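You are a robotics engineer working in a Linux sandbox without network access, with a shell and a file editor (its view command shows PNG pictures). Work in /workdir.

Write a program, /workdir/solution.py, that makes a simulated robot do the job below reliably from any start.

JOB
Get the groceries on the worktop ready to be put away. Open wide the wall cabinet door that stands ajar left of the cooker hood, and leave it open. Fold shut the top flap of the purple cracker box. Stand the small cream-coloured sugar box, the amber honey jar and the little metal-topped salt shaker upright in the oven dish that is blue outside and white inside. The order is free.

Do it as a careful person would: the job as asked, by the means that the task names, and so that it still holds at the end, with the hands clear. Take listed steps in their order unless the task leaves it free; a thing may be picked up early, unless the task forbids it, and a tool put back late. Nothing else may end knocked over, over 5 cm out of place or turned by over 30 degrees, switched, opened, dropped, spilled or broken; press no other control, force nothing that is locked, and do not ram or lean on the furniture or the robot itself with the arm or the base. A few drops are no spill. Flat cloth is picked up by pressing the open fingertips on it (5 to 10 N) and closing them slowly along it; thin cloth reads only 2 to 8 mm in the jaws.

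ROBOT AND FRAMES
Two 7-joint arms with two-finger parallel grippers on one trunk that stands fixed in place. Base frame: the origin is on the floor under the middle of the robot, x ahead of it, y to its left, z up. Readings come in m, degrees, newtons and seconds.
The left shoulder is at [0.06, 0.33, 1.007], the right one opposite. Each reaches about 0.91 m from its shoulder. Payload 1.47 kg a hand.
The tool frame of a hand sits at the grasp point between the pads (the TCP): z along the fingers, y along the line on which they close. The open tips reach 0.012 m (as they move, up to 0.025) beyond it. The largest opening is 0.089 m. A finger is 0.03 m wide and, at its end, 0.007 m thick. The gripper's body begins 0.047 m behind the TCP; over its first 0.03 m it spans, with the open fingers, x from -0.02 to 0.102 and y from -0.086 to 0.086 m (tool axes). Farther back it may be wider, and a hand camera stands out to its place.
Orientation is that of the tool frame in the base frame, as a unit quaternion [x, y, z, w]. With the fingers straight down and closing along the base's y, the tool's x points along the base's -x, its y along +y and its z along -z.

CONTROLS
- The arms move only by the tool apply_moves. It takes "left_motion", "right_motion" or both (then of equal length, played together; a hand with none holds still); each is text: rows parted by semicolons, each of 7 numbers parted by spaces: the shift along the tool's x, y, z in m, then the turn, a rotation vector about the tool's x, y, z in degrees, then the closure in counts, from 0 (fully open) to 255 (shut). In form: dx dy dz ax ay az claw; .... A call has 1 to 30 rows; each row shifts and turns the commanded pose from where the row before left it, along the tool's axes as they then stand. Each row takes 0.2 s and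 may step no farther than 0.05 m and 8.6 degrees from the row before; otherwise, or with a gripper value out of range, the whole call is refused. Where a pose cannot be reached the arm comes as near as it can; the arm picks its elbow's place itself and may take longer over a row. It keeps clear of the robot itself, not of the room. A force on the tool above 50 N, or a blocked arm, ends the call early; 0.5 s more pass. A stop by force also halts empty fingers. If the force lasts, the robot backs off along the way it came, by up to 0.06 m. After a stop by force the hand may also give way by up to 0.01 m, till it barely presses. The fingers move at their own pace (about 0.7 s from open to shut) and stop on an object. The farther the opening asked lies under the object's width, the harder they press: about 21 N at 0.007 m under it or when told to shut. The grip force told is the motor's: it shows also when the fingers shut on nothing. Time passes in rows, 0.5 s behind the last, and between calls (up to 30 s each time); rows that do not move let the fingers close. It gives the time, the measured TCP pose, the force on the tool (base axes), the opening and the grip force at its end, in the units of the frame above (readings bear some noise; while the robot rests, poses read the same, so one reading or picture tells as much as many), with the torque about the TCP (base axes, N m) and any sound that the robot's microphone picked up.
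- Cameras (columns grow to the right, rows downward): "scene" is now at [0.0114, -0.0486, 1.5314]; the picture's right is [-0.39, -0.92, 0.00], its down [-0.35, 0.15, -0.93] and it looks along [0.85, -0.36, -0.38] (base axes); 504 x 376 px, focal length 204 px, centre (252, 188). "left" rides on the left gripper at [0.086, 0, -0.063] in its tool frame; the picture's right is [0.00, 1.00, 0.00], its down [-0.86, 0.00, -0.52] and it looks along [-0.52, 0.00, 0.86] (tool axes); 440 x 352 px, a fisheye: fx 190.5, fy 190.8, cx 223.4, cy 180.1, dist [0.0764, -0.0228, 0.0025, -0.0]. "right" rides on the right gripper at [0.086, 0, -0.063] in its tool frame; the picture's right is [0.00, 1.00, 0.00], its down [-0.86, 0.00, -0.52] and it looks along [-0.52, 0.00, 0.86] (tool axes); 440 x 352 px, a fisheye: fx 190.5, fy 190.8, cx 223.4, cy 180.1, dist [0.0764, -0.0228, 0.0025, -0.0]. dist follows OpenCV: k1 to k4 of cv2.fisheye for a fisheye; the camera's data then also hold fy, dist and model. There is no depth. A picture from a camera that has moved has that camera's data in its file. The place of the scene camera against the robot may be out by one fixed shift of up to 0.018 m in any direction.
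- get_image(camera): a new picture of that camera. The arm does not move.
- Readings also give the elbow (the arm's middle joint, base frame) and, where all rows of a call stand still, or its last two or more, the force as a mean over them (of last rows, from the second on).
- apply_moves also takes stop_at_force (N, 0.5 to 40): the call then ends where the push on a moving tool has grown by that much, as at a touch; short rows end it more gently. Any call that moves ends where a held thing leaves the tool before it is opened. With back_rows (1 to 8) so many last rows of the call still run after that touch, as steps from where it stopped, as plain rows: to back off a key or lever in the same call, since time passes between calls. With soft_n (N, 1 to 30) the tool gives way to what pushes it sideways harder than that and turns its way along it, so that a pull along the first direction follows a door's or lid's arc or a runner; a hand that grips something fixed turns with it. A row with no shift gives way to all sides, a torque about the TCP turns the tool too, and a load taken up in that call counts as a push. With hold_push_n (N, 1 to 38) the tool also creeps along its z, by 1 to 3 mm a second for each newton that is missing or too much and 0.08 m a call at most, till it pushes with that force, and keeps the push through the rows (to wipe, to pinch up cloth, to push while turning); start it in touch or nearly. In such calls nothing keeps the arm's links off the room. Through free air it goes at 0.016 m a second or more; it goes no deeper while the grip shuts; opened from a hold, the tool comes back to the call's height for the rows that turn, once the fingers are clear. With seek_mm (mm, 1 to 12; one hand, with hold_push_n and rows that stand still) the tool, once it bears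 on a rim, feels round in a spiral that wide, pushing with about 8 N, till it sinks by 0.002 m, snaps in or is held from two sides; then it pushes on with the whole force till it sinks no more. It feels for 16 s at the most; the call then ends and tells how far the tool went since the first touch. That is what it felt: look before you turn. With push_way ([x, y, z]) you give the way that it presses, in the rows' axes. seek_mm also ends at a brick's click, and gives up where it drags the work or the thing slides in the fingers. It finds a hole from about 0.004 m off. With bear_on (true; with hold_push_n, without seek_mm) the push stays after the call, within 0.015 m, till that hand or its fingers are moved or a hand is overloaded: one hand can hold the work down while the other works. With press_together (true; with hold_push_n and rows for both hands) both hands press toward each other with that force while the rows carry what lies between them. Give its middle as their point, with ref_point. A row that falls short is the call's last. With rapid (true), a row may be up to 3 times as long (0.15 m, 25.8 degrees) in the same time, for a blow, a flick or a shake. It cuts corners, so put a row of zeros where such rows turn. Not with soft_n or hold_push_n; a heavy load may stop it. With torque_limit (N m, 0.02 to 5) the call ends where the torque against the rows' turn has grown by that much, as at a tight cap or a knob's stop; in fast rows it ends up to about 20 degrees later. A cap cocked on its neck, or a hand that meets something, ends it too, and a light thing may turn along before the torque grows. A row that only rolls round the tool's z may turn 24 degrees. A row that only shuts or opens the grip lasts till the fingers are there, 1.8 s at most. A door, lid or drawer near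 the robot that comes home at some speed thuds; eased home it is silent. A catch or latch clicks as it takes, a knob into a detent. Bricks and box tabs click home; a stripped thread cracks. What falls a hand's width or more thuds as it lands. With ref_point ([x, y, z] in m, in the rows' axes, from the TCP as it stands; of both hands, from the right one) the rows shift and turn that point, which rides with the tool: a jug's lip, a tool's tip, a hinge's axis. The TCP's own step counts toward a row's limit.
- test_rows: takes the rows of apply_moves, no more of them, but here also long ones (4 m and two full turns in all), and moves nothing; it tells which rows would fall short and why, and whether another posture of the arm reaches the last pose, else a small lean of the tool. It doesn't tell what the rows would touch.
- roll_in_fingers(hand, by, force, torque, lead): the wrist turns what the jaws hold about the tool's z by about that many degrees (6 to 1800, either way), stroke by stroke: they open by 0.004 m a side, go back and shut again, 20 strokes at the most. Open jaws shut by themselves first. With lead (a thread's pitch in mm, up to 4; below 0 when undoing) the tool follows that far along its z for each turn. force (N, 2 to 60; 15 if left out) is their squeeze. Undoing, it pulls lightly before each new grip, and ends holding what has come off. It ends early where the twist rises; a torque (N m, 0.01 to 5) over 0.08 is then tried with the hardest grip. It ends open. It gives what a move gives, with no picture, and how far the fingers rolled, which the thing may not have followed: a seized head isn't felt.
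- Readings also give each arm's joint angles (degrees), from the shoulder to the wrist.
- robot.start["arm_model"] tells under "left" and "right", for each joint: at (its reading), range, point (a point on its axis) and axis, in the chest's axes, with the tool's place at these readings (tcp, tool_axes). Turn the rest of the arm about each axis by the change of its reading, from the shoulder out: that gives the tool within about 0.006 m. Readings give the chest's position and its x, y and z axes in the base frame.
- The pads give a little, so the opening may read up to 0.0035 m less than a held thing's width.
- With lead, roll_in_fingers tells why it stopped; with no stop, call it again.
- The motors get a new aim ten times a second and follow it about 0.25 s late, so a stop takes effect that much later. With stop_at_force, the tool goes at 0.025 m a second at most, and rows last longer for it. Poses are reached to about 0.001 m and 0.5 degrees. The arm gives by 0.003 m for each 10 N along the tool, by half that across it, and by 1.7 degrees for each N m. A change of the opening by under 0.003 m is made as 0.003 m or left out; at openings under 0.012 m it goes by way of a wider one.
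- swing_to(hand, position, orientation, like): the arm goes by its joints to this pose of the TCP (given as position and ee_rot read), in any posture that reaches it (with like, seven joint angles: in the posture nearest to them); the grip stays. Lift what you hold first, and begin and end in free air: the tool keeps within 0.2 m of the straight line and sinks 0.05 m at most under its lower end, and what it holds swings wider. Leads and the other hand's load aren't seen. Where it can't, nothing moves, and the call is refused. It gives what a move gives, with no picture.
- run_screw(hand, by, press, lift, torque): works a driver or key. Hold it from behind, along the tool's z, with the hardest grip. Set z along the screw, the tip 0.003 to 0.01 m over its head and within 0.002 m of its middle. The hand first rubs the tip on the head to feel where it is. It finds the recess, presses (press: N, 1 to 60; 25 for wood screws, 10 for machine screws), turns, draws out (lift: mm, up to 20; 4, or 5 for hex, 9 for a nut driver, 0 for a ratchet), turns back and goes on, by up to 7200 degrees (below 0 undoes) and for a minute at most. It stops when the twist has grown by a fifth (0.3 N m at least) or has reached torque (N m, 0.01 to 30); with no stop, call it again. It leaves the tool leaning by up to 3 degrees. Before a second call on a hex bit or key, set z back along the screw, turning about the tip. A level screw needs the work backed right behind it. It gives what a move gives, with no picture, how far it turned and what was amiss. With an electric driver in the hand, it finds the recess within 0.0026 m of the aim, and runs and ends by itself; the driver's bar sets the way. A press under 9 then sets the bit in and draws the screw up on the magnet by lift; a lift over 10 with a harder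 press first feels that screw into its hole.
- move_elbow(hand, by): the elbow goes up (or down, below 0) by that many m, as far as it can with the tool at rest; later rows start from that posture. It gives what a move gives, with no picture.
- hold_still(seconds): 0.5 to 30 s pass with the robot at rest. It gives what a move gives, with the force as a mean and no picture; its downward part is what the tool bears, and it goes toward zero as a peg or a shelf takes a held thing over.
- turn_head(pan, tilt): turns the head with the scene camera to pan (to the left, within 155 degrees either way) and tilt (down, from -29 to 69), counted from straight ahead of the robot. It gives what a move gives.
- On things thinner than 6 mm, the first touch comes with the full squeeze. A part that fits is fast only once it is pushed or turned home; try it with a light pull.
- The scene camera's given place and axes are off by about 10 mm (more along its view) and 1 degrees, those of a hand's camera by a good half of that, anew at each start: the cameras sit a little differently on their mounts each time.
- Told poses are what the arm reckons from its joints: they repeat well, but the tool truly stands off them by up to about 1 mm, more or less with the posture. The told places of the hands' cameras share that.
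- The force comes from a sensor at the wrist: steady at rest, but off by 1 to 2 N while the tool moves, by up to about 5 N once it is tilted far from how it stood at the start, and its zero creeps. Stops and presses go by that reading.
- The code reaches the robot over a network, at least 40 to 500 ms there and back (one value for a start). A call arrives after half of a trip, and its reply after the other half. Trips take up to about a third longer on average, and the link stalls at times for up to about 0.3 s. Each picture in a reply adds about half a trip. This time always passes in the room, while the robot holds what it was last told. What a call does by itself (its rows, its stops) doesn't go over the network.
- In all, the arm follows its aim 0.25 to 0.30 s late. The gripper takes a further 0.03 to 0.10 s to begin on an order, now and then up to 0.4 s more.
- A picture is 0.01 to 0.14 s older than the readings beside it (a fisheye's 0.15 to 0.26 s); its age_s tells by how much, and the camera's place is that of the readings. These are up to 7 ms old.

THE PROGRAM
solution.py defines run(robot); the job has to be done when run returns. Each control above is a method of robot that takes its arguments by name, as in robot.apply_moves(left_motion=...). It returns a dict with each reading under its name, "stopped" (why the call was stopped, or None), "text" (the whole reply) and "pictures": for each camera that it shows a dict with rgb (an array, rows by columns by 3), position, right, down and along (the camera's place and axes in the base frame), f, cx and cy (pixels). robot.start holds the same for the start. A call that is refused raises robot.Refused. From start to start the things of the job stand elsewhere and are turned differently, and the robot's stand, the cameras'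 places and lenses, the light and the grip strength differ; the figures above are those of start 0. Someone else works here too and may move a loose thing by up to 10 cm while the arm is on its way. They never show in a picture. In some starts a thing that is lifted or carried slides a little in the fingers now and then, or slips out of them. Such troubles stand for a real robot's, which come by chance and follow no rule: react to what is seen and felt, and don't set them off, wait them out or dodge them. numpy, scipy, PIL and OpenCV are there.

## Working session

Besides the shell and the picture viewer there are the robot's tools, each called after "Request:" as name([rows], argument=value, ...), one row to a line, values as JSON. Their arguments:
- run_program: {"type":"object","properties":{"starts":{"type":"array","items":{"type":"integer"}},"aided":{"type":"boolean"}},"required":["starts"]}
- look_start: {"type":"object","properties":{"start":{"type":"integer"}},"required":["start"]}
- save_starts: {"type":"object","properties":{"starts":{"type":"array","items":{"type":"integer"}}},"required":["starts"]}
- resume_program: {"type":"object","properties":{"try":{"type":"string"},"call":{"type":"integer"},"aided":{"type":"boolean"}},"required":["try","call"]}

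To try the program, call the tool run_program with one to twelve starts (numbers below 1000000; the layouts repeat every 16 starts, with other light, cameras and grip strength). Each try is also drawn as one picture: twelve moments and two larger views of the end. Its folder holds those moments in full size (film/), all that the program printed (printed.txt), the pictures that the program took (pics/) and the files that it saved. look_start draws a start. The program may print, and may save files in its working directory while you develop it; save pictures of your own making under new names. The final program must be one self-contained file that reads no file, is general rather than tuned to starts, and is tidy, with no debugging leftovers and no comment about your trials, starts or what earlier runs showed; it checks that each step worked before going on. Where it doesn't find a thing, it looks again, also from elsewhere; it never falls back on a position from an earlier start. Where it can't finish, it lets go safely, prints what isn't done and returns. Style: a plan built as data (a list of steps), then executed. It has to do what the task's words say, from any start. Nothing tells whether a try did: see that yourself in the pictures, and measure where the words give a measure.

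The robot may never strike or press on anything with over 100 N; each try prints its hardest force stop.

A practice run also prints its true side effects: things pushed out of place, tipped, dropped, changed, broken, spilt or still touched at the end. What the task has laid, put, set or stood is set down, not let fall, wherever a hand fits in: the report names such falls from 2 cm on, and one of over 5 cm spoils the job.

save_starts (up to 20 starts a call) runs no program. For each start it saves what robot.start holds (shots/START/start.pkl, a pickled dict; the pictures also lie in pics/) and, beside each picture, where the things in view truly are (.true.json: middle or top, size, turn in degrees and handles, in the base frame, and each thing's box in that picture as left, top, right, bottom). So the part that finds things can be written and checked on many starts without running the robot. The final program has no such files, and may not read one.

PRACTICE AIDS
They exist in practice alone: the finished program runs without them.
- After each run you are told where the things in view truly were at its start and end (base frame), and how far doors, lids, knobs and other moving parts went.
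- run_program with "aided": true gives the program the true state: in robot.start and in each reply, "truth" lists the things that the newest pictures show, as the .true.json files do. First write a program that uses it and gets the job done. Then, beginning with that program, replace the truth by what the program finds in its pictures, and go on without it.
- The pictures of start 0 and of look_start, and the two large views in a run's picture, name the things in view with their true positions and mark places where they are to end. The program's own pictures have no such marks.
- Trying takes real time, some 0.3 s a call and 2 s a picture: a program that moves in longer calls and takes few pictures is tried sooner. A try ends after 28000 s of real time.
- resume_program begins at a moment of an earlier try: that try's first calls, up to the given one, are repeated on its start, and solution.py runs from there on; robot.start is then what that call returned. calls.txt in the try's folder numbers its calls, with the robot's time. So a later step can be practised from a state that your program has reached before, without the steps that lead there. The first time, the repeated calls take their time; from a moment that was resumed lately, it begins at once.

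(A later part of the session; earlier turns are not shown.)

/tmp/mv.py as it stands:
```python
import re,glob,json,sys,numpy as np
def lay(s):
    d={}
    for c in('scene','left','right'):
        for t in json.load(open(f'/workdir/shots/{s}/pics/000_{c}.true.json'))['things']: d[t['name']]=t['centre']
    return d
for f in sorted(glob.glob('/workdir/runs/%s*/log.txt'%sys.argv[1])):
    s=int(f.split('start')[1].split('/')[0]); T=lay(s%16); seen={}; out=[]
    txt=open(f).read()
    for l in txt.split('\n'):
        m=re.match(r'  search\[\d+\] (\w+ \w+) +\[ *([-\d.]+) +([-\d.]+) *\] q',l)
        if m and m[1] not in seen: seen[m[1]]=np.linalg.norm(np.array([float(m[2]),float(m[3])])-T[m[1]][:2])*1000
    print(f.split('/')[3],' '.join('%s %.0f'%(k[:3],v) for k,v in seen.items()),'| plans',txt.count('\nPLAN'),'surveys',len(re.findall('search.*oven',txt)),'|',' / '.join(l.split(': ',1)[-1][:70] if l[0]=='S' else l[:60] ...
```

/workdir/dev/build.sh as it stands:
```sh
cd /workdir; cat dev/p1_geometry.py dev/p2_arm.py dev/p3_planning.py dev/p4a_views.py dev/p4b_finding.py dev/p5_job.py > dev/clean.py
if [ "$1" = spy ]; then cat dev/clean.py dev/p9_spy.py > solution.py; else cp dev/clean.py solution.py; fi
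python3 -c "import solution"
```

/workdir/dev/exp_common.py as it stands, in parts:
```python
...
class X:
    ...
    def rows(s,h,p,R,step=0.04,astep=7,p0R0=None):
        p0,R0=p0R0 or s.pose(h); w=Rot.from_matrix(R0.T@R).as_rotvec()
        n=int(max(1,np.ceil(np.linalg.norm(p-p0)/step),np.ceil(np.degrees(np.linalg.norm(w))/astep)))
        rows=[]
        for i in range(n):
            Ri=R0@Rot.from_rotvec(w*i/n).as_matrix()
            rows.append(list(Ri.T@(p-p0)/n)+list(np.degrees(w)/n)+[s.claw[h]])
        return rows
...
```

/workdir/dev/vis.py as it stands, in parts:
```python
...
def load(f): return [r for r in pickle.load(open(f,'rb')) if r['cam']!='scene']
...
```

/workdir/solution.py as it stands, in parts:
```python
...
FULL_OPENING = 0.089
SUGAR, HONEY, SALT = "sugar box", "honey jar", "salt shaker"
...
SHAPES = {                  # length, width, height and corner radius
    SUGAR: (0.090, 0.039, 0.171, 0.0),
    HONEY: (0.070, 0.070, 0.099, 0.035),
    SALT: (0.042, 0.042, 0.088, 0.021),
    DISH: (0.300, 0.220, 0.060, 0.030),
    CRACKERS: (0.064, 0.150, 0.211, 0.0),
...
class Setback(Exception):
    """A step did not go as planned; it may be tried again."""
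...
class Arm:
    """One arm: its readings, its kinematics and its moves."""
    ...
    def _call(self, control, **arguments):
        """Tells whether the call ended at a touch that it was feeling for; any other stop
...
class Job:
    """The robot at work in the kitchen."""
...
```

Request:
run_program(starts=[119,123,128,129,130,131,132,133,134,135])

```text
start 119: the program ran to its end; ended at 386 s after 198 calls; force stops 0; side effects: none; picture: runs/022_start119/film.png
truly, at the start (base frame, m): middle wall cabinet right door middle [0.678, -0.489, 1.846], turned to 29.0 degrees (shut 0.0, open 100.0); cracker box flap middle [0.662, 0.29, 1.158], turned to 59.9 degrees (shut 0.0, open 190.0); sugar box middle [0.661, -0.401, 1.0], turned -22.0 degrees; oven dish middle [0.623, 0.062, 0.945], turned -2.0 degrees; honey jar middle [0.579, -0.199, 0.963], turned -88.0 degrees; salt shaker middle [0.909, -0.336, 0.959], turned 166.0 degrees; lid middle [0.579, -0.199, 1.007], turned -88.0 degrees; sugar box flap middle [0.66, -0.405, 1.085], turned to -0.0 degrees (shut 0.0, open 190.0); cracker sleeve middle [0.65, 0.324, 1.019], turned -90.0 degrees; cracker box middle [0.65, 0.29, 1.02], turned -90.0 degrees; cracker sleeve middle [0.65, 0.256, 1.019], turned -70.0 degrees
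truly, at the end (base frame, m): middle wall cabinet right door middle [0.578, -0.682, 1.846], turned to 100.0 degrees (shut 0.0, open 100.0); cracker box flap middle [0.645, 0.29, 1.125], turned to -0.0 degrees (shut 0.0, open 190.0); sugar box middle [0.705, 0.049, 1.006], turned 75.0 degrees; oven dish middle [0.623, 0.062, 0.945], turned -2.0 degrees; honey jar middle [0.55, 0.065, 0.969], turned -111.0 degrees; salt shaker middle [0.628, 0.094, 0.965], turned -156.0 degrees; lid middle [0.55, 0.065, 1.013], turned -111.0 degrees; sugar box flap middle [0.709, 0.048, 1.091], turned to -0.0 degrees (shut 0.0, open 190.0); cracker box middle [0.65, 0.29, 1.02], turned -90.0 degrees
truly, parts that move: middle wall cabinet right door turns from 0 (shut) to 100 (open) degrees: 29 at the start, 29 to 100 on the way, 100 at the end; cracker box flap turns from 0 (shut) to 190 (open) degrees: 59.9 at the start, -0 to 59.9 on the way, -0 at the end; sugar box flap turns from 0 (shut) to 190 (open) degrees: -0 at the start, -0 to -0 on the way, -0 at the end; front left burner knob turns from 0 (shut) to 160 (open) degrees: 0 at the start, 0 to 0 on the way, 0 at the end; back left burner knob turns from 0 (shut) to 160 (open) degrees: 0 at the start, 0 to 0 on the way, 0 at the end; wide top drawer slides from 0 (shut) to 480 (open) mm: 0 at the start, 0 to 0 on the way, 0 at the end; middle wall cabinet left door turns from 0 (shut) to 94 (open) degrees: 0 at the start, 0 to 0 on the way, 0 at the end

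start 123: the program ran to its end; ended at 432 s after 217 calls; force stops 0; side effects: none; picture: runs/022_start123/film.png
truly, at the start (base frame, m): middle wall cabinet right door middle [0.578, -0.489, 1.846], turned to 29.0 degrees (shut 0.0, open 100.0); cracker box flap middle [0.562, 0.29, 1.158], turned to 59.9 degrees (shut 0.0, open 190.0); sugar box middle [0.688, -0.438, 1.0], turned 124.0 degrees; oven dish middle [0.805, 0.069, 0.945], turned -149.0 degrees; honey jar middle [0.463, -0.223, 0.963], turned 51.0 degrees; salt shaker middle [0.766, -0.341, 0.959], turned 64.0 degrees; lid middle [0.463, -0.223, 1.007], turned 51.0 degrees; cracker sleeve middle [0.55, 0.324, 1.019], turned -90.0 degrees; cracker box middle [0.55, 0.29, 1.02], turned -90.0 degrees; cracker sleeve middle [0.55, 0.256, 1.019], turned -70.0 degrees; sugar box flap middle [0.691, -0.436, 1.085], turned to -0.0 degrees (shut 0.0, open 190.0)
truly, at the end (base frame, m): middle wall cabinet right door middle [0.478, -0.682, 1.846], turned to 100.0 degrees (shut 0.0, open 100.0); cracker box flap middle [0.545, 0.29, 1.125], turned to -0.0 degrees (shut 0.0, open 190.0); sugar box middle [0.721, 0.089, 1.006], turned -148.0 degrees; oven dish middle [0.805, 0.069, 0.945], turned -149.0 degrees; honey jar middle [0.829, 0.064, 0.969], turned 78.0 degrees; salt shaker middle [0.749, 0.016, 0.965], turned 151.0 degrees; cracker box middle [0.55, 0.29, 1.02], turned -90.0 degrees; sugar box flap middle [0.719, 0.093, 1.091], turned to -0.0 degrees (shut 0.0, open 190.0)
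truly, parts that move: middle wall cabinet right door turns from 0 (shut) to 100 (open) degrees: 29 at the start, 29 to 100 on the way, 100 at the end; cracker box flap turns from 0 (shut) to 190 (open) degrees: 59.9 at the start, -0 to 59.9 on the way, -0 at the end; sugar box flap turns from 0 (shut) to 190 (open) degrees: -0 at the start, -0 to 29.3 on the way, -0 at the end; front left burner knob turns from 0 (shut) to 160 (open) degrees: 0 at the start, 0 to 0 on the way, 0 at the end; back left burner knob turns from 0 (shut) to 160 (open) degrees: 0 at the start, 0 to 0 on the way, 0 at the end; wide top drawer slides from 0 (shut) to 480 (open) mm: 0 at the start, 0 to 0 on the way, 0 at the end; middle wall cabinet left door turns from 0 (shut) to 94 (open) degrees: 0 at the start, 0 to 0 on the way, 0 at the end

start 128: the program ran to its end; ended at 363 s after 188 calls; force stops 0; side effects: none; picture: runs/022_start128/film.png
truly, at the start (base frame, m): middle wall cabinet right door middle [0.578, -0.589, 1.846], turned to 29.0 degrees (shut 0.0, open 100.0); cracker box flap middle [0.562, 0.19, 1.158], turned to 59.9 degrees (shut 0.0, open 190.0); sugar box middle [0.544, -0.578, 1.0], turned 44.0 degrees; oven dish middle [0.699, -0.085, 0.945], turned -6.0 degrees; honey jar middle [0.482, -0.318, 0.963], turned -100.0 degrees; salt shaker middle [0.799, -0.45, 0.959], turned 148.0 degrees; lid middle [0.482, -0.318, 1.007], turned -100.0 degrees; cracker sleeve middle [0.55, 0.224, 1.019], turned -90.0 degrees; cracker box middle [0.55, 0.19, 1.02], turned -90.0 degrees; cracker sleeve middle [0.55, 0.156, 1.019], turned -70.0 degrees; sugar box flap middle [0.547, -0.581, 1.085], turned to -0.0 degrees (shut 0.0, open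 190.0)
truly, at the end (base frame, m): middle wall cabinet right door middle [0.478, -0.782, 1.846], turned to 100.0 degrees (shut 0.0, open 100.0); cracker box flap middle [0.545, 0.19, 1.125], turned to -0.0 degrees (shut 0.0, open 190.0); sugar box middle [0.649, -0.124, 1.006], turned -11.0 degrees; oven dish middle [0.699, -0.085, 0.945], turned -6.0 degrees; honey jar middle [0.767, -0.09, 0.969], turned -81.0 degrees; salt shaker middle [0.672, -0.05, 0.965], turned -158.0 degrees; sugar box flap middle [0.648, -0.128, 1.091], turned to -0.0 degrees (shut 0.0, open 190.0); cracker box middle [0.55, 0.19, 1.02], turned -90.0 degrees
truly, parts that move: middle wall cabinet right door turns from 0 (shut) to 100 (open) degrees: 29 at the start, 29 to 100 on the way, 100 at the end; cracker box flap turns from 0 (shut) to 190 (open) degrees: 59.9 at the start, -0 to 59.9 on the way, -0 at the end; sugar box flap turns from 0 (shut) to 190 (open) degrees: -0 at the start, -0 to -0 on the way, -0 at the end; front left burner knob turns from 0 (shut) to 160 (open) degrees: 0 at the start, 0 to 0 on the way, 0 at the end; toaster browning dial turns from 0 (shut) to 250 (open) degrees: 100 at the start, 100 to 100 on the way, 100 at the end; toaster lever slides from 0 (shut) to 76 (open) mm: -0 at the start, -0 to -0 on the way, -0 at the end; wide top drawer slides from 0 (shut) to 480 (open) mm: 0 at the start, 0 to 0 on the way, 0 at the end; back left burner knob turns from 0 (shut) to 160 (open) degrees: 0 at the start, 0 to 0 on the way, 0 at the end

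start 129: the program ran to its end; ended at 344 s after 188 calls; force stops 0; side effects: none; picture: runs/022_start129/film.png
truly, at the start (base frame, m): middle wall cabinet right door middle [0.578, -0.639, 1.846], turned to 29.0 degrees (shut 0.0, open 100.0); cracker box flap middle [0.562, 0.14, 1.158], turned to 59.9 degrees (shut 0.0, open 190.0); sugar box middle [0.503, -0.502, 1.0], turned 23.0 degrees; oven dish middle [0.642, -0.11, 0.945], turned 168.0 degrees; honey jar middle [0.545, -0.332, 0.963], turned -159.0 degrees; salt shaker middle [0.712, -0.455, 0.959], turned -179.0 degrees; sugar box flap middle [0.505, -0.506, 1.085], turned to -0.0 degrees (shut 0.0, open 190.0); lid middle [0.545, -0.332, 1.007], turned -159.0 degrees; cracker sleeve middle [0.55, 0.174, 1.019], turned -90.0 degrees; cracker box middle [0.55, 0.14, 1.02], turned -90.0 degrees; cracker sleeve middle [0.55, 0.106, 1.019], turned -70.0 degrees
truly, at the end (base frame, m): middle wall cabinet right door middle [0.478, -0.832, 1.846], turned to 100.0 degrees (shut 0.0, open 100.0); cracker box flap middle [0.545, 0.14, 1.125], turned to -0.0 degrees (shut 0.0, open 190.0); sugar box middle [0.589, -0.143, 1.006], turned -11.0 degrees; oven dish middle [0.642, -0.11, 0.945], turned 168.0 degrees; honey jar middle [0.707, -0.122, 0.969], turned -142.0 degrees; salt shaker middle [0.603, -0.07, 0.965], turned -110.0 degrees; sugar box flap middle [0.588, -0.147, 1.091], turned to -0.0 degrees (shut 0.0, open 190.0); cracker box middle [0.55, 0.14, 1.02], turned -90.0 degrees; lid middle [0.707, -0.122, 1.013], turned -142.0 degrees
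truly, parts that move: middle wall cabinet right door turns from 0 (shut) to 100 (open) degrees: 29 at the start, 29 to 100 on the way, 100 at the end; cracker box flap turns from 0 (shut) to 190 (open) degrees: 59.9 at the start, -0 to 59.9 on the way, -0 at the end; sugar box flap turns from 0 (shut) to 190 (open) degrees: -0 at the start, -0 to -0 on the way, -0 at the end; front left burner knob turns from 0 (shut) to 160 (open) degrees: 0 at the start, 0 to 0 on the way, 0 at the end; toaster browning dial turns from 0 (shut) to 250 (open) degrees: 100 at the start, 100 to 100 on the way, 100 at the end; toaster lever slides from 0 (shut) to 76 (open) mm: -0 at the start, -0 to -0 on the way, -0 at the end; wide top drawer slides from 0 (shut) to 480 (open) mm: 0 at the start, 0 to 0 on the way, 0 at the end; middle wall cabinet left door turns from 0 (shut) to 94 (open) degrees: 0 at the start, 0 to 0 on the way, 0 at the end

start 130: the program ran to its end; ended at 342 s after 195 calls; force stops 0; side effects: none; picture: runs/022_start130/film.png
truly, at the start (base frame, m): middle wall cabinet right door middle [0.528, -0.539, 1.846], turned to 29.0 degrees (shut 0.0, open 100.0); cracker box flap middle [0.512, 0.24, 1.158], turned to 59.9 degrees (shut 0.0, open 190.0); sugar box middle [0.48, -0.387, 1.0], turned 17.0 degrees; oven dish middle [0.584, 0.02, 0.945], turned 178.0 degrees; honey jar middle [0.43, -0.202, 0.963], turned -148.0 degrees; salt shaker middle [0.834, -0.159, 0.959], turned -134.0 degrees; sugar box flap middle [0.481, -0.391, 1.085], turned to -0.0 degrees (shut 0.0, open 190.0); lid middle [0.43, -0.202, 1.007], turned -148.0 degrees; cracker sleeve middle [0.5, 0.274, 1.019], turned -90.0 degrees; cracker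 box middle [0.5, 0.24, 1.02], turned -90.0 degrees; cracker sleeve middle [0.5, 0.206, 1.019], turned -70.0 degrees
truly, at the end (base frame, m): middle wall cabinet right door middle [0.428, -0.732, 1.846], turned to 100.0 degrees (shut 0.0, open 100.0); cracker box flap middle [0.495, 0.24, 1.125], turned to -0.0 degrees (shut 0.0, open 190.0); sugar box middle [0.532, -0.022, 1.006], turned 3.0 degrees; oven dish middle [0.584, 0.02, 0.945], turned 178.0 degrees; honey jar middle [0.65, 0.021, 0.969], turned -148.0 degrees; salt shaker middle [0.538, 0.054, 0.965], turned -110.0 degrees; sugar box flap middle [0.532, -0.026, 1.091], turned to -0.0 degrees (shut 0.0, open 190.0); cracker box middle [0.5, 0.24, 1.02], turned -90.0 degrees; lid middle [0.65, 0.021, 1.013], turned -148.0 degrees
truly, parts that move: middle wall cabinet right door turns from 0 (shut) to 100 (open) degrees: 29 at the start, 29 to 100 on the way, 100 at the end; cracker box flap turns from 0 (shut) to 190 (open) degrees: 59.9 at the start, -0 to 59.9 on the way, -0 at the end; sugar box flap turns from 0 (shut) to 190 (open) degrees: -0 at the start, -0 to 3.9 on the way, -0 at the end; front left burner knob turns from 0 (shut) to 160 (open) degrees: 0 at the start, 0 to 0 on the way, 0 at the end; back left burner knob turns from 0 (shut) to 160 (open) degrees: 0 at the start, 0 to 0 on the way, 0 at the end; toaster browning dial turns from 0 (shut) to 250 (open) degrees: 100 at the start, 100 to 100 on the way, 100 at the end; toaster lever slides from 0 (shut) to 76 (open) mm: -0 at the start, -0 to -0 on the way, -0 at the end; wide top drawer slides from 0 (shut) to 480 (open) mm: 0 at the start, 0 to 0 on the way, 0 at the end

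start 131: the program ran to its end; ended at 403 s after 188 calls; force stops 0; side effects: none; picture: runs/022_start131/film.png
truly, at the start (base frame, m): middle wall cabinet right door middle [0.528, -0.589, 1.846], turned to 29.0 degrees (shut 0.0, open 100.0); cracker box flap middle [0.512, 0.19, 1.158], turned to 59.9 degrees (shut 0.0, open 190.0); sugar box middle [0.562, -0.462, 1.0], turned -145.0 degrees; oven dish middle [0.607, -0.075, 0.945], turned -9.0 degrees; honey jar middle [0.445, -0.35, 0.963], turned 31.0 degrees; salt shaker middle [0.585, -0.321, 0.959], turned -151.0 degrees; lid middle [0.445, -0.35, 1.007], turned 31.0 degrees; cracker sleeve middle [0.5, 0.224, 1.019], turned -90.0 degrees; sugar box flap middle [0.56, -0.459, 1.085], turned to -0.0 degrees (shut 0.0, open 190.0); cracker box middle [0.5, 0.19, 1.02], turned -90.0 degrees; cracker sleeve middle [0.5, 0.156, 1.019], turned -70.0 degrees
truly, at the end (base frame, m): middle wall cabinet right door middle [0.428, -0.782, 1.846], turned to 100.0 degrees (shut 0.0, open 100.0); cracker box flap middle [0.495, 0.19, 1.125], turned to -0.0 degrees (shut 0.0, open 190.0); sugar box middle [0.555, -0.109, 1.006], turned 174.0 degrees; oven dish middle [0.607, -0.075, 0.945], turned -9.0 degrees; honey jar middle [0.673, -0.083, 0.969], turned 54.0 degrees; salt shaker middle [0.568, -0.036, 0.965], turned -113.0 degrees; sugar box flap middle [0.555, -0.105, 1.091], turned to -0.0 degrees (shut 0.0, open 190.0); cracker box middle [0.5, 0.19, 1.02], turned -90.0 degrees; lid middle [0.673, -0.083, 1.013], turned 54.0 degrees
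truly, parts that move: middle wall cabinet right door turns from 0 (shut) to 100 (open) degrees: 29 at the start, 29 to 100 on the way, 100 at the end; cracker box flap turns from 0 (shut) to 190 (open) degrees: 59.9 at the start, -0 to 59.9 on the way, -0 at the end; sugar box flap turns from 0 (shut) to 190 (open) degrees: -0 at the start, -0 to 3.3 on the way, -0 at the end; front left burner knob turns from 0 (shut) to 160 (open) degrees: 0 at the start, 0 to 0 on the way, 0 at the end; toaster browning dial turns from 0 (shut) to 250 (open) degrees: 100 at the start, 100 to 100 on the way, 100 at the end; toaster lever slides from 0 (shut) to 76 (open) mm: -0 at the start, -0 to -0 on the way, -0 at the end; wide top drawer slides from 0 (shut) to 480 (open) mm: 0 at the start, 0 to 0 on the way, 0 at the end; middle wall cabinet left door turns from 0 (shut) to 94 (open) degrees: 0 at the start, 0 to 0 on the way, 0 at the end

start 132: the program ran to its end; ended at 347 s after 186 calls; force stops 0; side effects: none; picture: runs/022_start132/film.png
truly, at the start (base frame, m): middle wall cabinet right door middle [0.578, -0.589, 1.846], turned to 29.0 degrees (shut 0.0, open 100.0); cracker box flap middle [0.562, 0.19, 1.158], turned to 59.9 degrees (shut 0.0, open 190.0); sugar box middle [0.512, -0.422, 1.0], turned 147.0 degrees; oven dish middle [0.518, -0.07, 0.945], turned 5.0 degrees; honey jar middle [0.478, -0.273, 0.963], turned 24.0 degrees; salt shaker middle [0.743, -0.357, 0.959], turned -47.0 degrees; sugar box flap middle [0.514, -0.419, 1.085], turned to -0.0 degrees (shut 0.0, open 190.0); lid middle [0.478, -0.273, 1.007], turned 24.0 degrees; cracker sleeve middle [0.55, 0.224, 1.019], turned -90.0 degrees; cracker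 box middle [0.55, 0.19, 1.02], turned -90.0 degrees; cracker sleeve middle [0.55, 0.156, 1.019], turned -70.0 degrees
truly, at the end (base frame, m): middle wall cabinet right door middle [0.478, -0.782, 1.846], turned to 100.0 degrees (shut 0.0, open 100.0); cracker box flap middle [0.545, 0.19, 1.125], turned to -0.0 degrees (shut 0.0, open 190.0); sugar box middle [0.477, -0.117, 1.006], turned -168.0 degrees; oven dish middle [0.518, -0.07, 0.945], turned 5.0 degrees; honey jar middle [0.586, -0.062, 0.969], turned 96.0 degrees; salt shaker middle [0.455, -0.044, 0.965], turned 19.0 degrees; sugar box flap middle [0.476, -0.114, 1.091], turned to -0.0 degrees (shut 0.0, open 190.0); lid middle [0.586, -0.062, 1.013], turned 96.0 degrees; cracker box middle [0.55, 0.19, 1.02], turned -90.0 degrees
truly, parts that move: middle wall cabinet right door turns from 0 (shut) to 100 (open) degrees: 29 at the start, 29 to 100 on the way, 100 at the end; cracker box flap turns from 0 (shut) to 190 (open) degrees: 59.9 at the start, -0 to 59.9 on the way, -0 at the end; sugar box flap turns from 0 (shut) to 190 (open) degrees: -0 at the start, -0 to -0 on the way, -0 at the end; front left burner knob turns from 0 (shut) to 160 (open) degrees: 0 at the start, 0 to 0 on the way, 0 at the end; toaster browning dial turns from 0 (shut) to 250 (open) degrees: 100 at the start, 100 to 100 on the way, 100 at the end; toaster lever slides from 0 (shut) to 76 (open) mm: -0 at the start, -0 to -0 on the way, -0 at the end; wide top drawer slides from 0 (shut) to 480 (open) mm: 0 at the start, 0 to 0 on the way, 0 at the end; middle wall cabinet left door turns from 0 (shut) to 94 (open) degrees: 0 at the start, 0 to 0 on the way, 0 at the end

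start 133: the program ran to its end; ended at 339 s after 188 calls; force stops 0; side effects: none; picture: runs/022_start133/film.png
truly, at the start (base frame, m): middle wall cabinet right door middle [0.528, -0.639, 1.846], turned to 29.0 degrees (shut 0.0, open 100.0); cracker box flap middle [0.512, 0.14, 1.158], turned to 59.9 degrees (shut 0.0, open 190.0); sugar box middle [0.373, -0.508, 1.0], turned -97.0 degrees; oven dish middle [0.56, -0.1, 0.945], turned 0.0 degrees; honey jar middle [0.503, -0.305, 0.963], turned 80.0 degrees; salt shaker middle [0.726, -0.34, 0.959], turned 114.0 degrees; sugar box flap middle [0.369, -0.507, 1.085], turned to -0.0 degrees (shut 0.0, open 190.0); lid middle [0.503, -0.305, 1.007], turned 80.0 degrees; cracker sleeve middle [0.5, 0.174, 1.019], turned -90.0 degrees; cracker box middle [0.5, 0.14, 1.02], turned -90.0 degrees; cracker sleeve middle [0.5, 0.106, 1.019], turned -70.0 degrees
truly, at the end (base frame, m): middle wall cabinet right door middle [0.428, -0.832, 1.846], turned to 100.0 degrees (shut 0.0, open 100.0); cracker box flap middle [0.495, 0.14, 1.125], turned to -0.0 degrees (shut 0.0, open 190.0); sugar box middle [0.514, -0.145, 1.006], turned 7.0 degrees; oven dish middle [0.56, -0.1, 0.945], turned 0.0 degrees; honey jar middle [0.627, -0.099, 0.969], turned 89.0 degrees; salt shaker middle [0.5, -0.068, 0.965], turned 130.0 degrees; sugar box flap middle [0.514, -0.149, 1.091], turned to -0.0 degrees (shut 0.0, open 190.0); lid middle [0.627, -0.099, 1.013], turned 89.0 degrees; cracker box middle [0.5, 0.14, 1.02], turned -90.0 degrees
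truly, parts that move: middle wall cabinet right door turns from 0 (shut) to 100 (open) degrees: 29 at the start, 29 to 100 on the way, 100 at the end; cracker box flap turns from 0 (shut) to 190 (open) degrees: 59.9 at the start, -0 to 59.9 on the way, -0 at the end; sugar box flap turns from 0 (shut) to 190 (open) degrees: -0 at the start, -0 to 1.4 on the way, -0 at the end; front left burner knob turns from 0 (shut) to 160 (open) degrees: 0 at the start, 0 to 0 on the way, 0 at the end; toaster browning dial turns from 0 (shut) to 250 (open) degrees: 100 at the start, 100 to 100 on the way, 100 at the end; toaster lever slides from 0 (shut) to 76 (open) mm: -0 at the start, -0 to -0 on the way, -0 at the end; wide top drawer slides from 0 (shut) to 480 (open) mm: 0 at the start, 0 to 0 on the way, 0 at the end; middle wall cabinet left door turns from 0 (shut) to 94 (open) degrees: 0 at the start, 0 to 0 on the way, 0 at the end

start 134: the program ran to its end; ended at 354 s after 192 calls; force stops 0; side effects: none; picture: runs/022_start134/film.png
truly, at the start (base frame, m): middle wall cabinet right door middle [0.528, -0.539, 1.846], turned to 29.0 degrees (shut 0.0, open 100.0); cracker box flap middle [0.512, 0.24, 1.158], turned to 59.9 degrees (shut 0.0, open 190.0); sugar box middle [0.52, -0.344, 1.0], turned 63.0 degrees; oven dish middle [0.511, -0.021, 0.945], turned -3.0 degrees; honey jar middle [0.486, -0.241, 0.963], turned 95.0 degrees; salt shaker middle [0.7, -0.265, 0.959], turned -112.0 degrees; sugar box flap middle [0.523, -0.346, 1.085], turned to -0.0 degrees (shut 0.0, open 190.0); cracker sleeve middle [0.5, 0.274, 1.019], turned -90.0 degrees; lid middle [0.486, -0.241, 1.007], turned 95.0 degrees; cracker box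 middle [0.5, 0.24, 1.02], turned -90.0 degrees; cracker sleeve middle [0.5, 0.206, 1.019], turned -70.0 degrees
truly, at the end (base frame, m): middle wall cabinet right door middle [0.428, -0.732, 1.846], turned to 100.0 degrees (shut 0.0, open 100.0); cracker box flap middle [0.495, 0.24, 1.125], turned to -0.0 degrees (shut 0.0, open 190.0); sugar box middle [0.556, -0.069, 1.006], turned -3.0 degrees; oven dish middle [0.511, -0.021, 0.945], turned -3.0 degrees; honey jar middle [0.452, 0.0, 0.969], turned 105.0 degrees; salt shaker middle [0.579, 0.007, 0.965], turned -34.0 degrees; sugar box flap middle [0.556, -0.073, 1.091], turned to -0.0 degrees (shut 0.0, open 190.0); lid middle [0.452, 0.0, 1.013], turned 105.0 degrees; cracker box middle [0.5, 0.24, 1.02], turned -90.0 degrees
truly, parts that move: middle wall cabinet right door turns from 0 (shut) to 100 (open) degrees: 29 at the start, 29 to 100 on the way, 100 at the end; cracker box flap turns from 0 (shut) to 190 (open) degrees: 59.9 at the start, -0 to 59.9 on the way, -0 at the end; sugar box flap turns from 0 (shut) to 190 (open) degrees: -0 at the start, -0 to 0.1 on the way, -0 at the end; front left burner knob turns from 0 (shut) to 160 (open) degrees: 0 at the start, 0 to 0 on the way, 0 at the end; back left burner knob turns from 0 (shut) to 160 (open) degrees: 0 at the start, 0 to 0 on the way, 0 at the end; toaster browning dial turns from 0 (shut) to 250 (open) degrees: 100 at the start, 100 to 100 on the way, 100 at the end; wide top drawer slides from 0 (shut) to 480 (open) mm: 0 at the start, 0 to 0 on the way, 0 at the end; middle wall cabinet left door turns from 0 (shut) to 94 (open) degrees: 0 at the start, 0 to 0 on the way, 0 at the end

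start 135: the program ran to its end; ended at 357 s after 197 calls; force stops 0; side effects: none; picture: runs/022_start135/film.png
truly, at the start (base frame, m): middle wall cabinet right door middle [0.678, -0.489, 1.846], turned to 29.0 degrees (shut 0.0, open 100.0); cracker box flap middle [0.662, 0.29, 1.158], turned to 59.9 degrees (shut 0.0, open 190.0); sugar box middle [0.661, -0.401, 1.0], turned -22.0 degrees; oven dish middle [0.623, 0.062, 0.945], turned -2.0 degrees; honey jar middle [0.579, -0.199, 0.963], turned -88.0 degrees; salt shaker middle [0.909, -0.336, 0.959], turned 166.0 degrees; lid middle [0.579, -0.199, 1.007], turned -88.0 degrees; sugar box flap middle [0.66, -0.405, 1.085], turned to -0.0 degrees (shut 0.0, open 190.0); cracker sleeve middle [0.65, 0.324, 1.019], turned -90.0 degrees; cracker box middle [0.65, 0.29, 1.02], turned -90.0 degrees; cracker sleeve middle [0.65, 0.256, 1.019], turned -70.0 degrees
truly, at the end (base frame, m): middle wall cabinet right door middle [0.578, -0.682, 1.846], turned to 100.0 degrees (shut 0.0, open 100.0); cracker box flap middle [0.645, 0.29, 1.125], turned to -0.0 degrees (shut 0.0, open 190.0); sugar box middle [0.706, 0.045, 1.006], turned 74.0 degrees; oven dish middle [0.623, 0.062, 0.945], turned -2.0 degrees; honey jar middle [0.548, 0.064, 0.969], turned -109.0 degrees; salt shaker middle [0.627, 0.092, 0.965], turned -157.0 degrees; lid middle [0.548, 0.064, 1.013], turned -109.0 degrees; sugar box flap middle [0.71, 0.044, 1.091], turned to -0.0 degrees (shut 0.0, open 190.0); cracker box middle [0.65, 0.29, 1.02], turned -90.0 degrees
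truly, parts that move: middle wall cabinet right door turns from 0 (shut) to 100 (open) degrees: 29 at the start, 29 to 100 on the way, 100 at the end; cracker box flap turns from 0 (shut) to 190 (open) degrees: 59.9 at the start, -0 to 59.9 on the way, -0 at the end; sugar box flap turns from 0 (shut) to 190 (open) degrees: -0 at the start, -0 to 0.1 on the way, -0 at the end; front left burner knob turns from 0 (shut) to 160 (open) degrees: 0 at the start, 0 to 0 on the way, 0 at the end; back left burner knob turns from 0 (shut) to 160 (open) degrees: 0 at the start, 0 to 0 on the way, 0 at the end; wide top drawer slides from 0 (shut) to 480 (open) mm: 0 at the start, 0 to 0 on the way, 0 at the end; middle wall cabinet left door turns from 0 (shut) to 94 (open) degrees: 0 at the start, 0 to 0 on the way, 0 at the end
```

```bash
cd /workdir; python3 /tmp/mv.py 022; cat dev/p8_topple.py
```

```text
022_start119 ove 2 cra 2 sug 2 hon 2 sal 1 | plans 3 surveys 2 | 
022_start123 ove 2 cra 5 sug 2 hon 1 sal 4 | plans 4 surveys 3 | 
022_start128 ove 3 cra 0 sug 0 hon 2 sal 4 | plans 3 surveys 2 | 
022_start129 ove 2 cra 2 sug 2 hon 1 sal 3 | plans 3 surveys 2 | 
022_start130 ove 1 cra 1 sug 1 hon 3 sal 1 | plans 3 surveys 2 | 
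022_start131 ove 2 cra 1 sug 1 hon 2 sal 4 | plans 3 surveys 2 | 
022_start132 ove 2 cra 3 sug 2 hon 0 sal 3 | plans 3 surveys 2 | 
022_start133 ove 0 cra 1 sug 1 hon 1 sal 2 | plans 3 surveys 2 | 
022_start134 ove 1 cra 1 sug 2 hon 1 sal 3 | plans 3 surveys 2 | 
022_start135 ove 3 cra 0 sug 3 hon 2 sal 3 | plans 3 surveys 2 | 


# ------------------------------------------------------------ development: topple a thing on purpose
VICTIMS = [SALT, SALT, HONEY]
Job.flap_is_shut = Job.door_is_open = lambda job: True
_carry, _state = Job.carry, {}


def _toppling(job, place):
    rng = _state.setdefault('rng', np.random.default_rng(int(np.sum(job.robot.start['pictures']['scene']['rgb']))))
    victim = _state.setdefault('victim', VICTIMS[rng.integers(len(VICTIMS))])
    if job.load.name != victim or _state.get('done'):
        return _carry(job, place)
    _state['done'] = True
    arm = job.right
    centre = where(arm.pose @ np.linalg.inv(job.load.grasp))
    for _ in range(60):
        axis = apply(turn(Z, rng.uniform(0, 360)), X[None])[0]
        goal = shift(centre + 0.0 * Z) @ turn(axis, 50 if victim == HONEY else 40) @ shift(-centre) @ arm.pose
        postures, able = arm.rehearse([goal])
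        if able[0] and arm.gaps(postures, hand_balls(FULL_OPENING), job.kitchen.solids([victim])).min() > 0.004:
            break
    arm.move(goal, stride=0.01)
    arm.grip(FULL_OPENING)
    print('TOPPLED', victim)
    raise Setback('toppled on purpose')


Job.carry = _toppling
```

```bash
cd /workdir/dev; cat > p8_drop.py <<'E'


# ------------------------------------------------------------ development: drop a thing on purpose in mid-carry
Job.flap_is_shut = Job.door_is_open = lambda job: True
_carry, _send, _state = Job.carry, Arm._send, {}


def _dropping(job, place):
    rng = _state.setdefault('rng', np.random.default_rng(int(np.sum(job.robot.start['pictures']['scene']['rgb']))))
    victim = _state.setdefault('victim', VICTIMS[rng.integers(len(VICTIMS))])
    if job.load.name == victim and not _state.get('done'):
        _state['done'], _state['row'] = True, int(rng.integers(2, 11))
    return _carry(job, place)


def _sending(arm, rows, **options):
    k = _state.pop('row', None)
    if k is None:
        return _send(arm, rows, **options)
    loose = int(255 * (1 - (SHAPES[_state['victim']][1] + 0.003) / FULL_OPENING))
    text = "; ".join(" ".join(f"{v:.5f}" for v in row) + f" {arm.claw if i < k else loose}" for i, row in enumerate(rows[:k + 3]))
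    arm.claw = loose
    print('DROPPED', _state['victim'], 'row', k)
    arm._call(arm.robot.apply_moves, right_motion=text)
    raise Setback('dropped on purpose')


Job.carry, Arm._send = _dropping, _sending
VICTIMS = [SALT, HONEY, SUGAR]
E
sh build.sh spy; cat p8_drop.py >> ../solution.py
```

```text
(no output)
```

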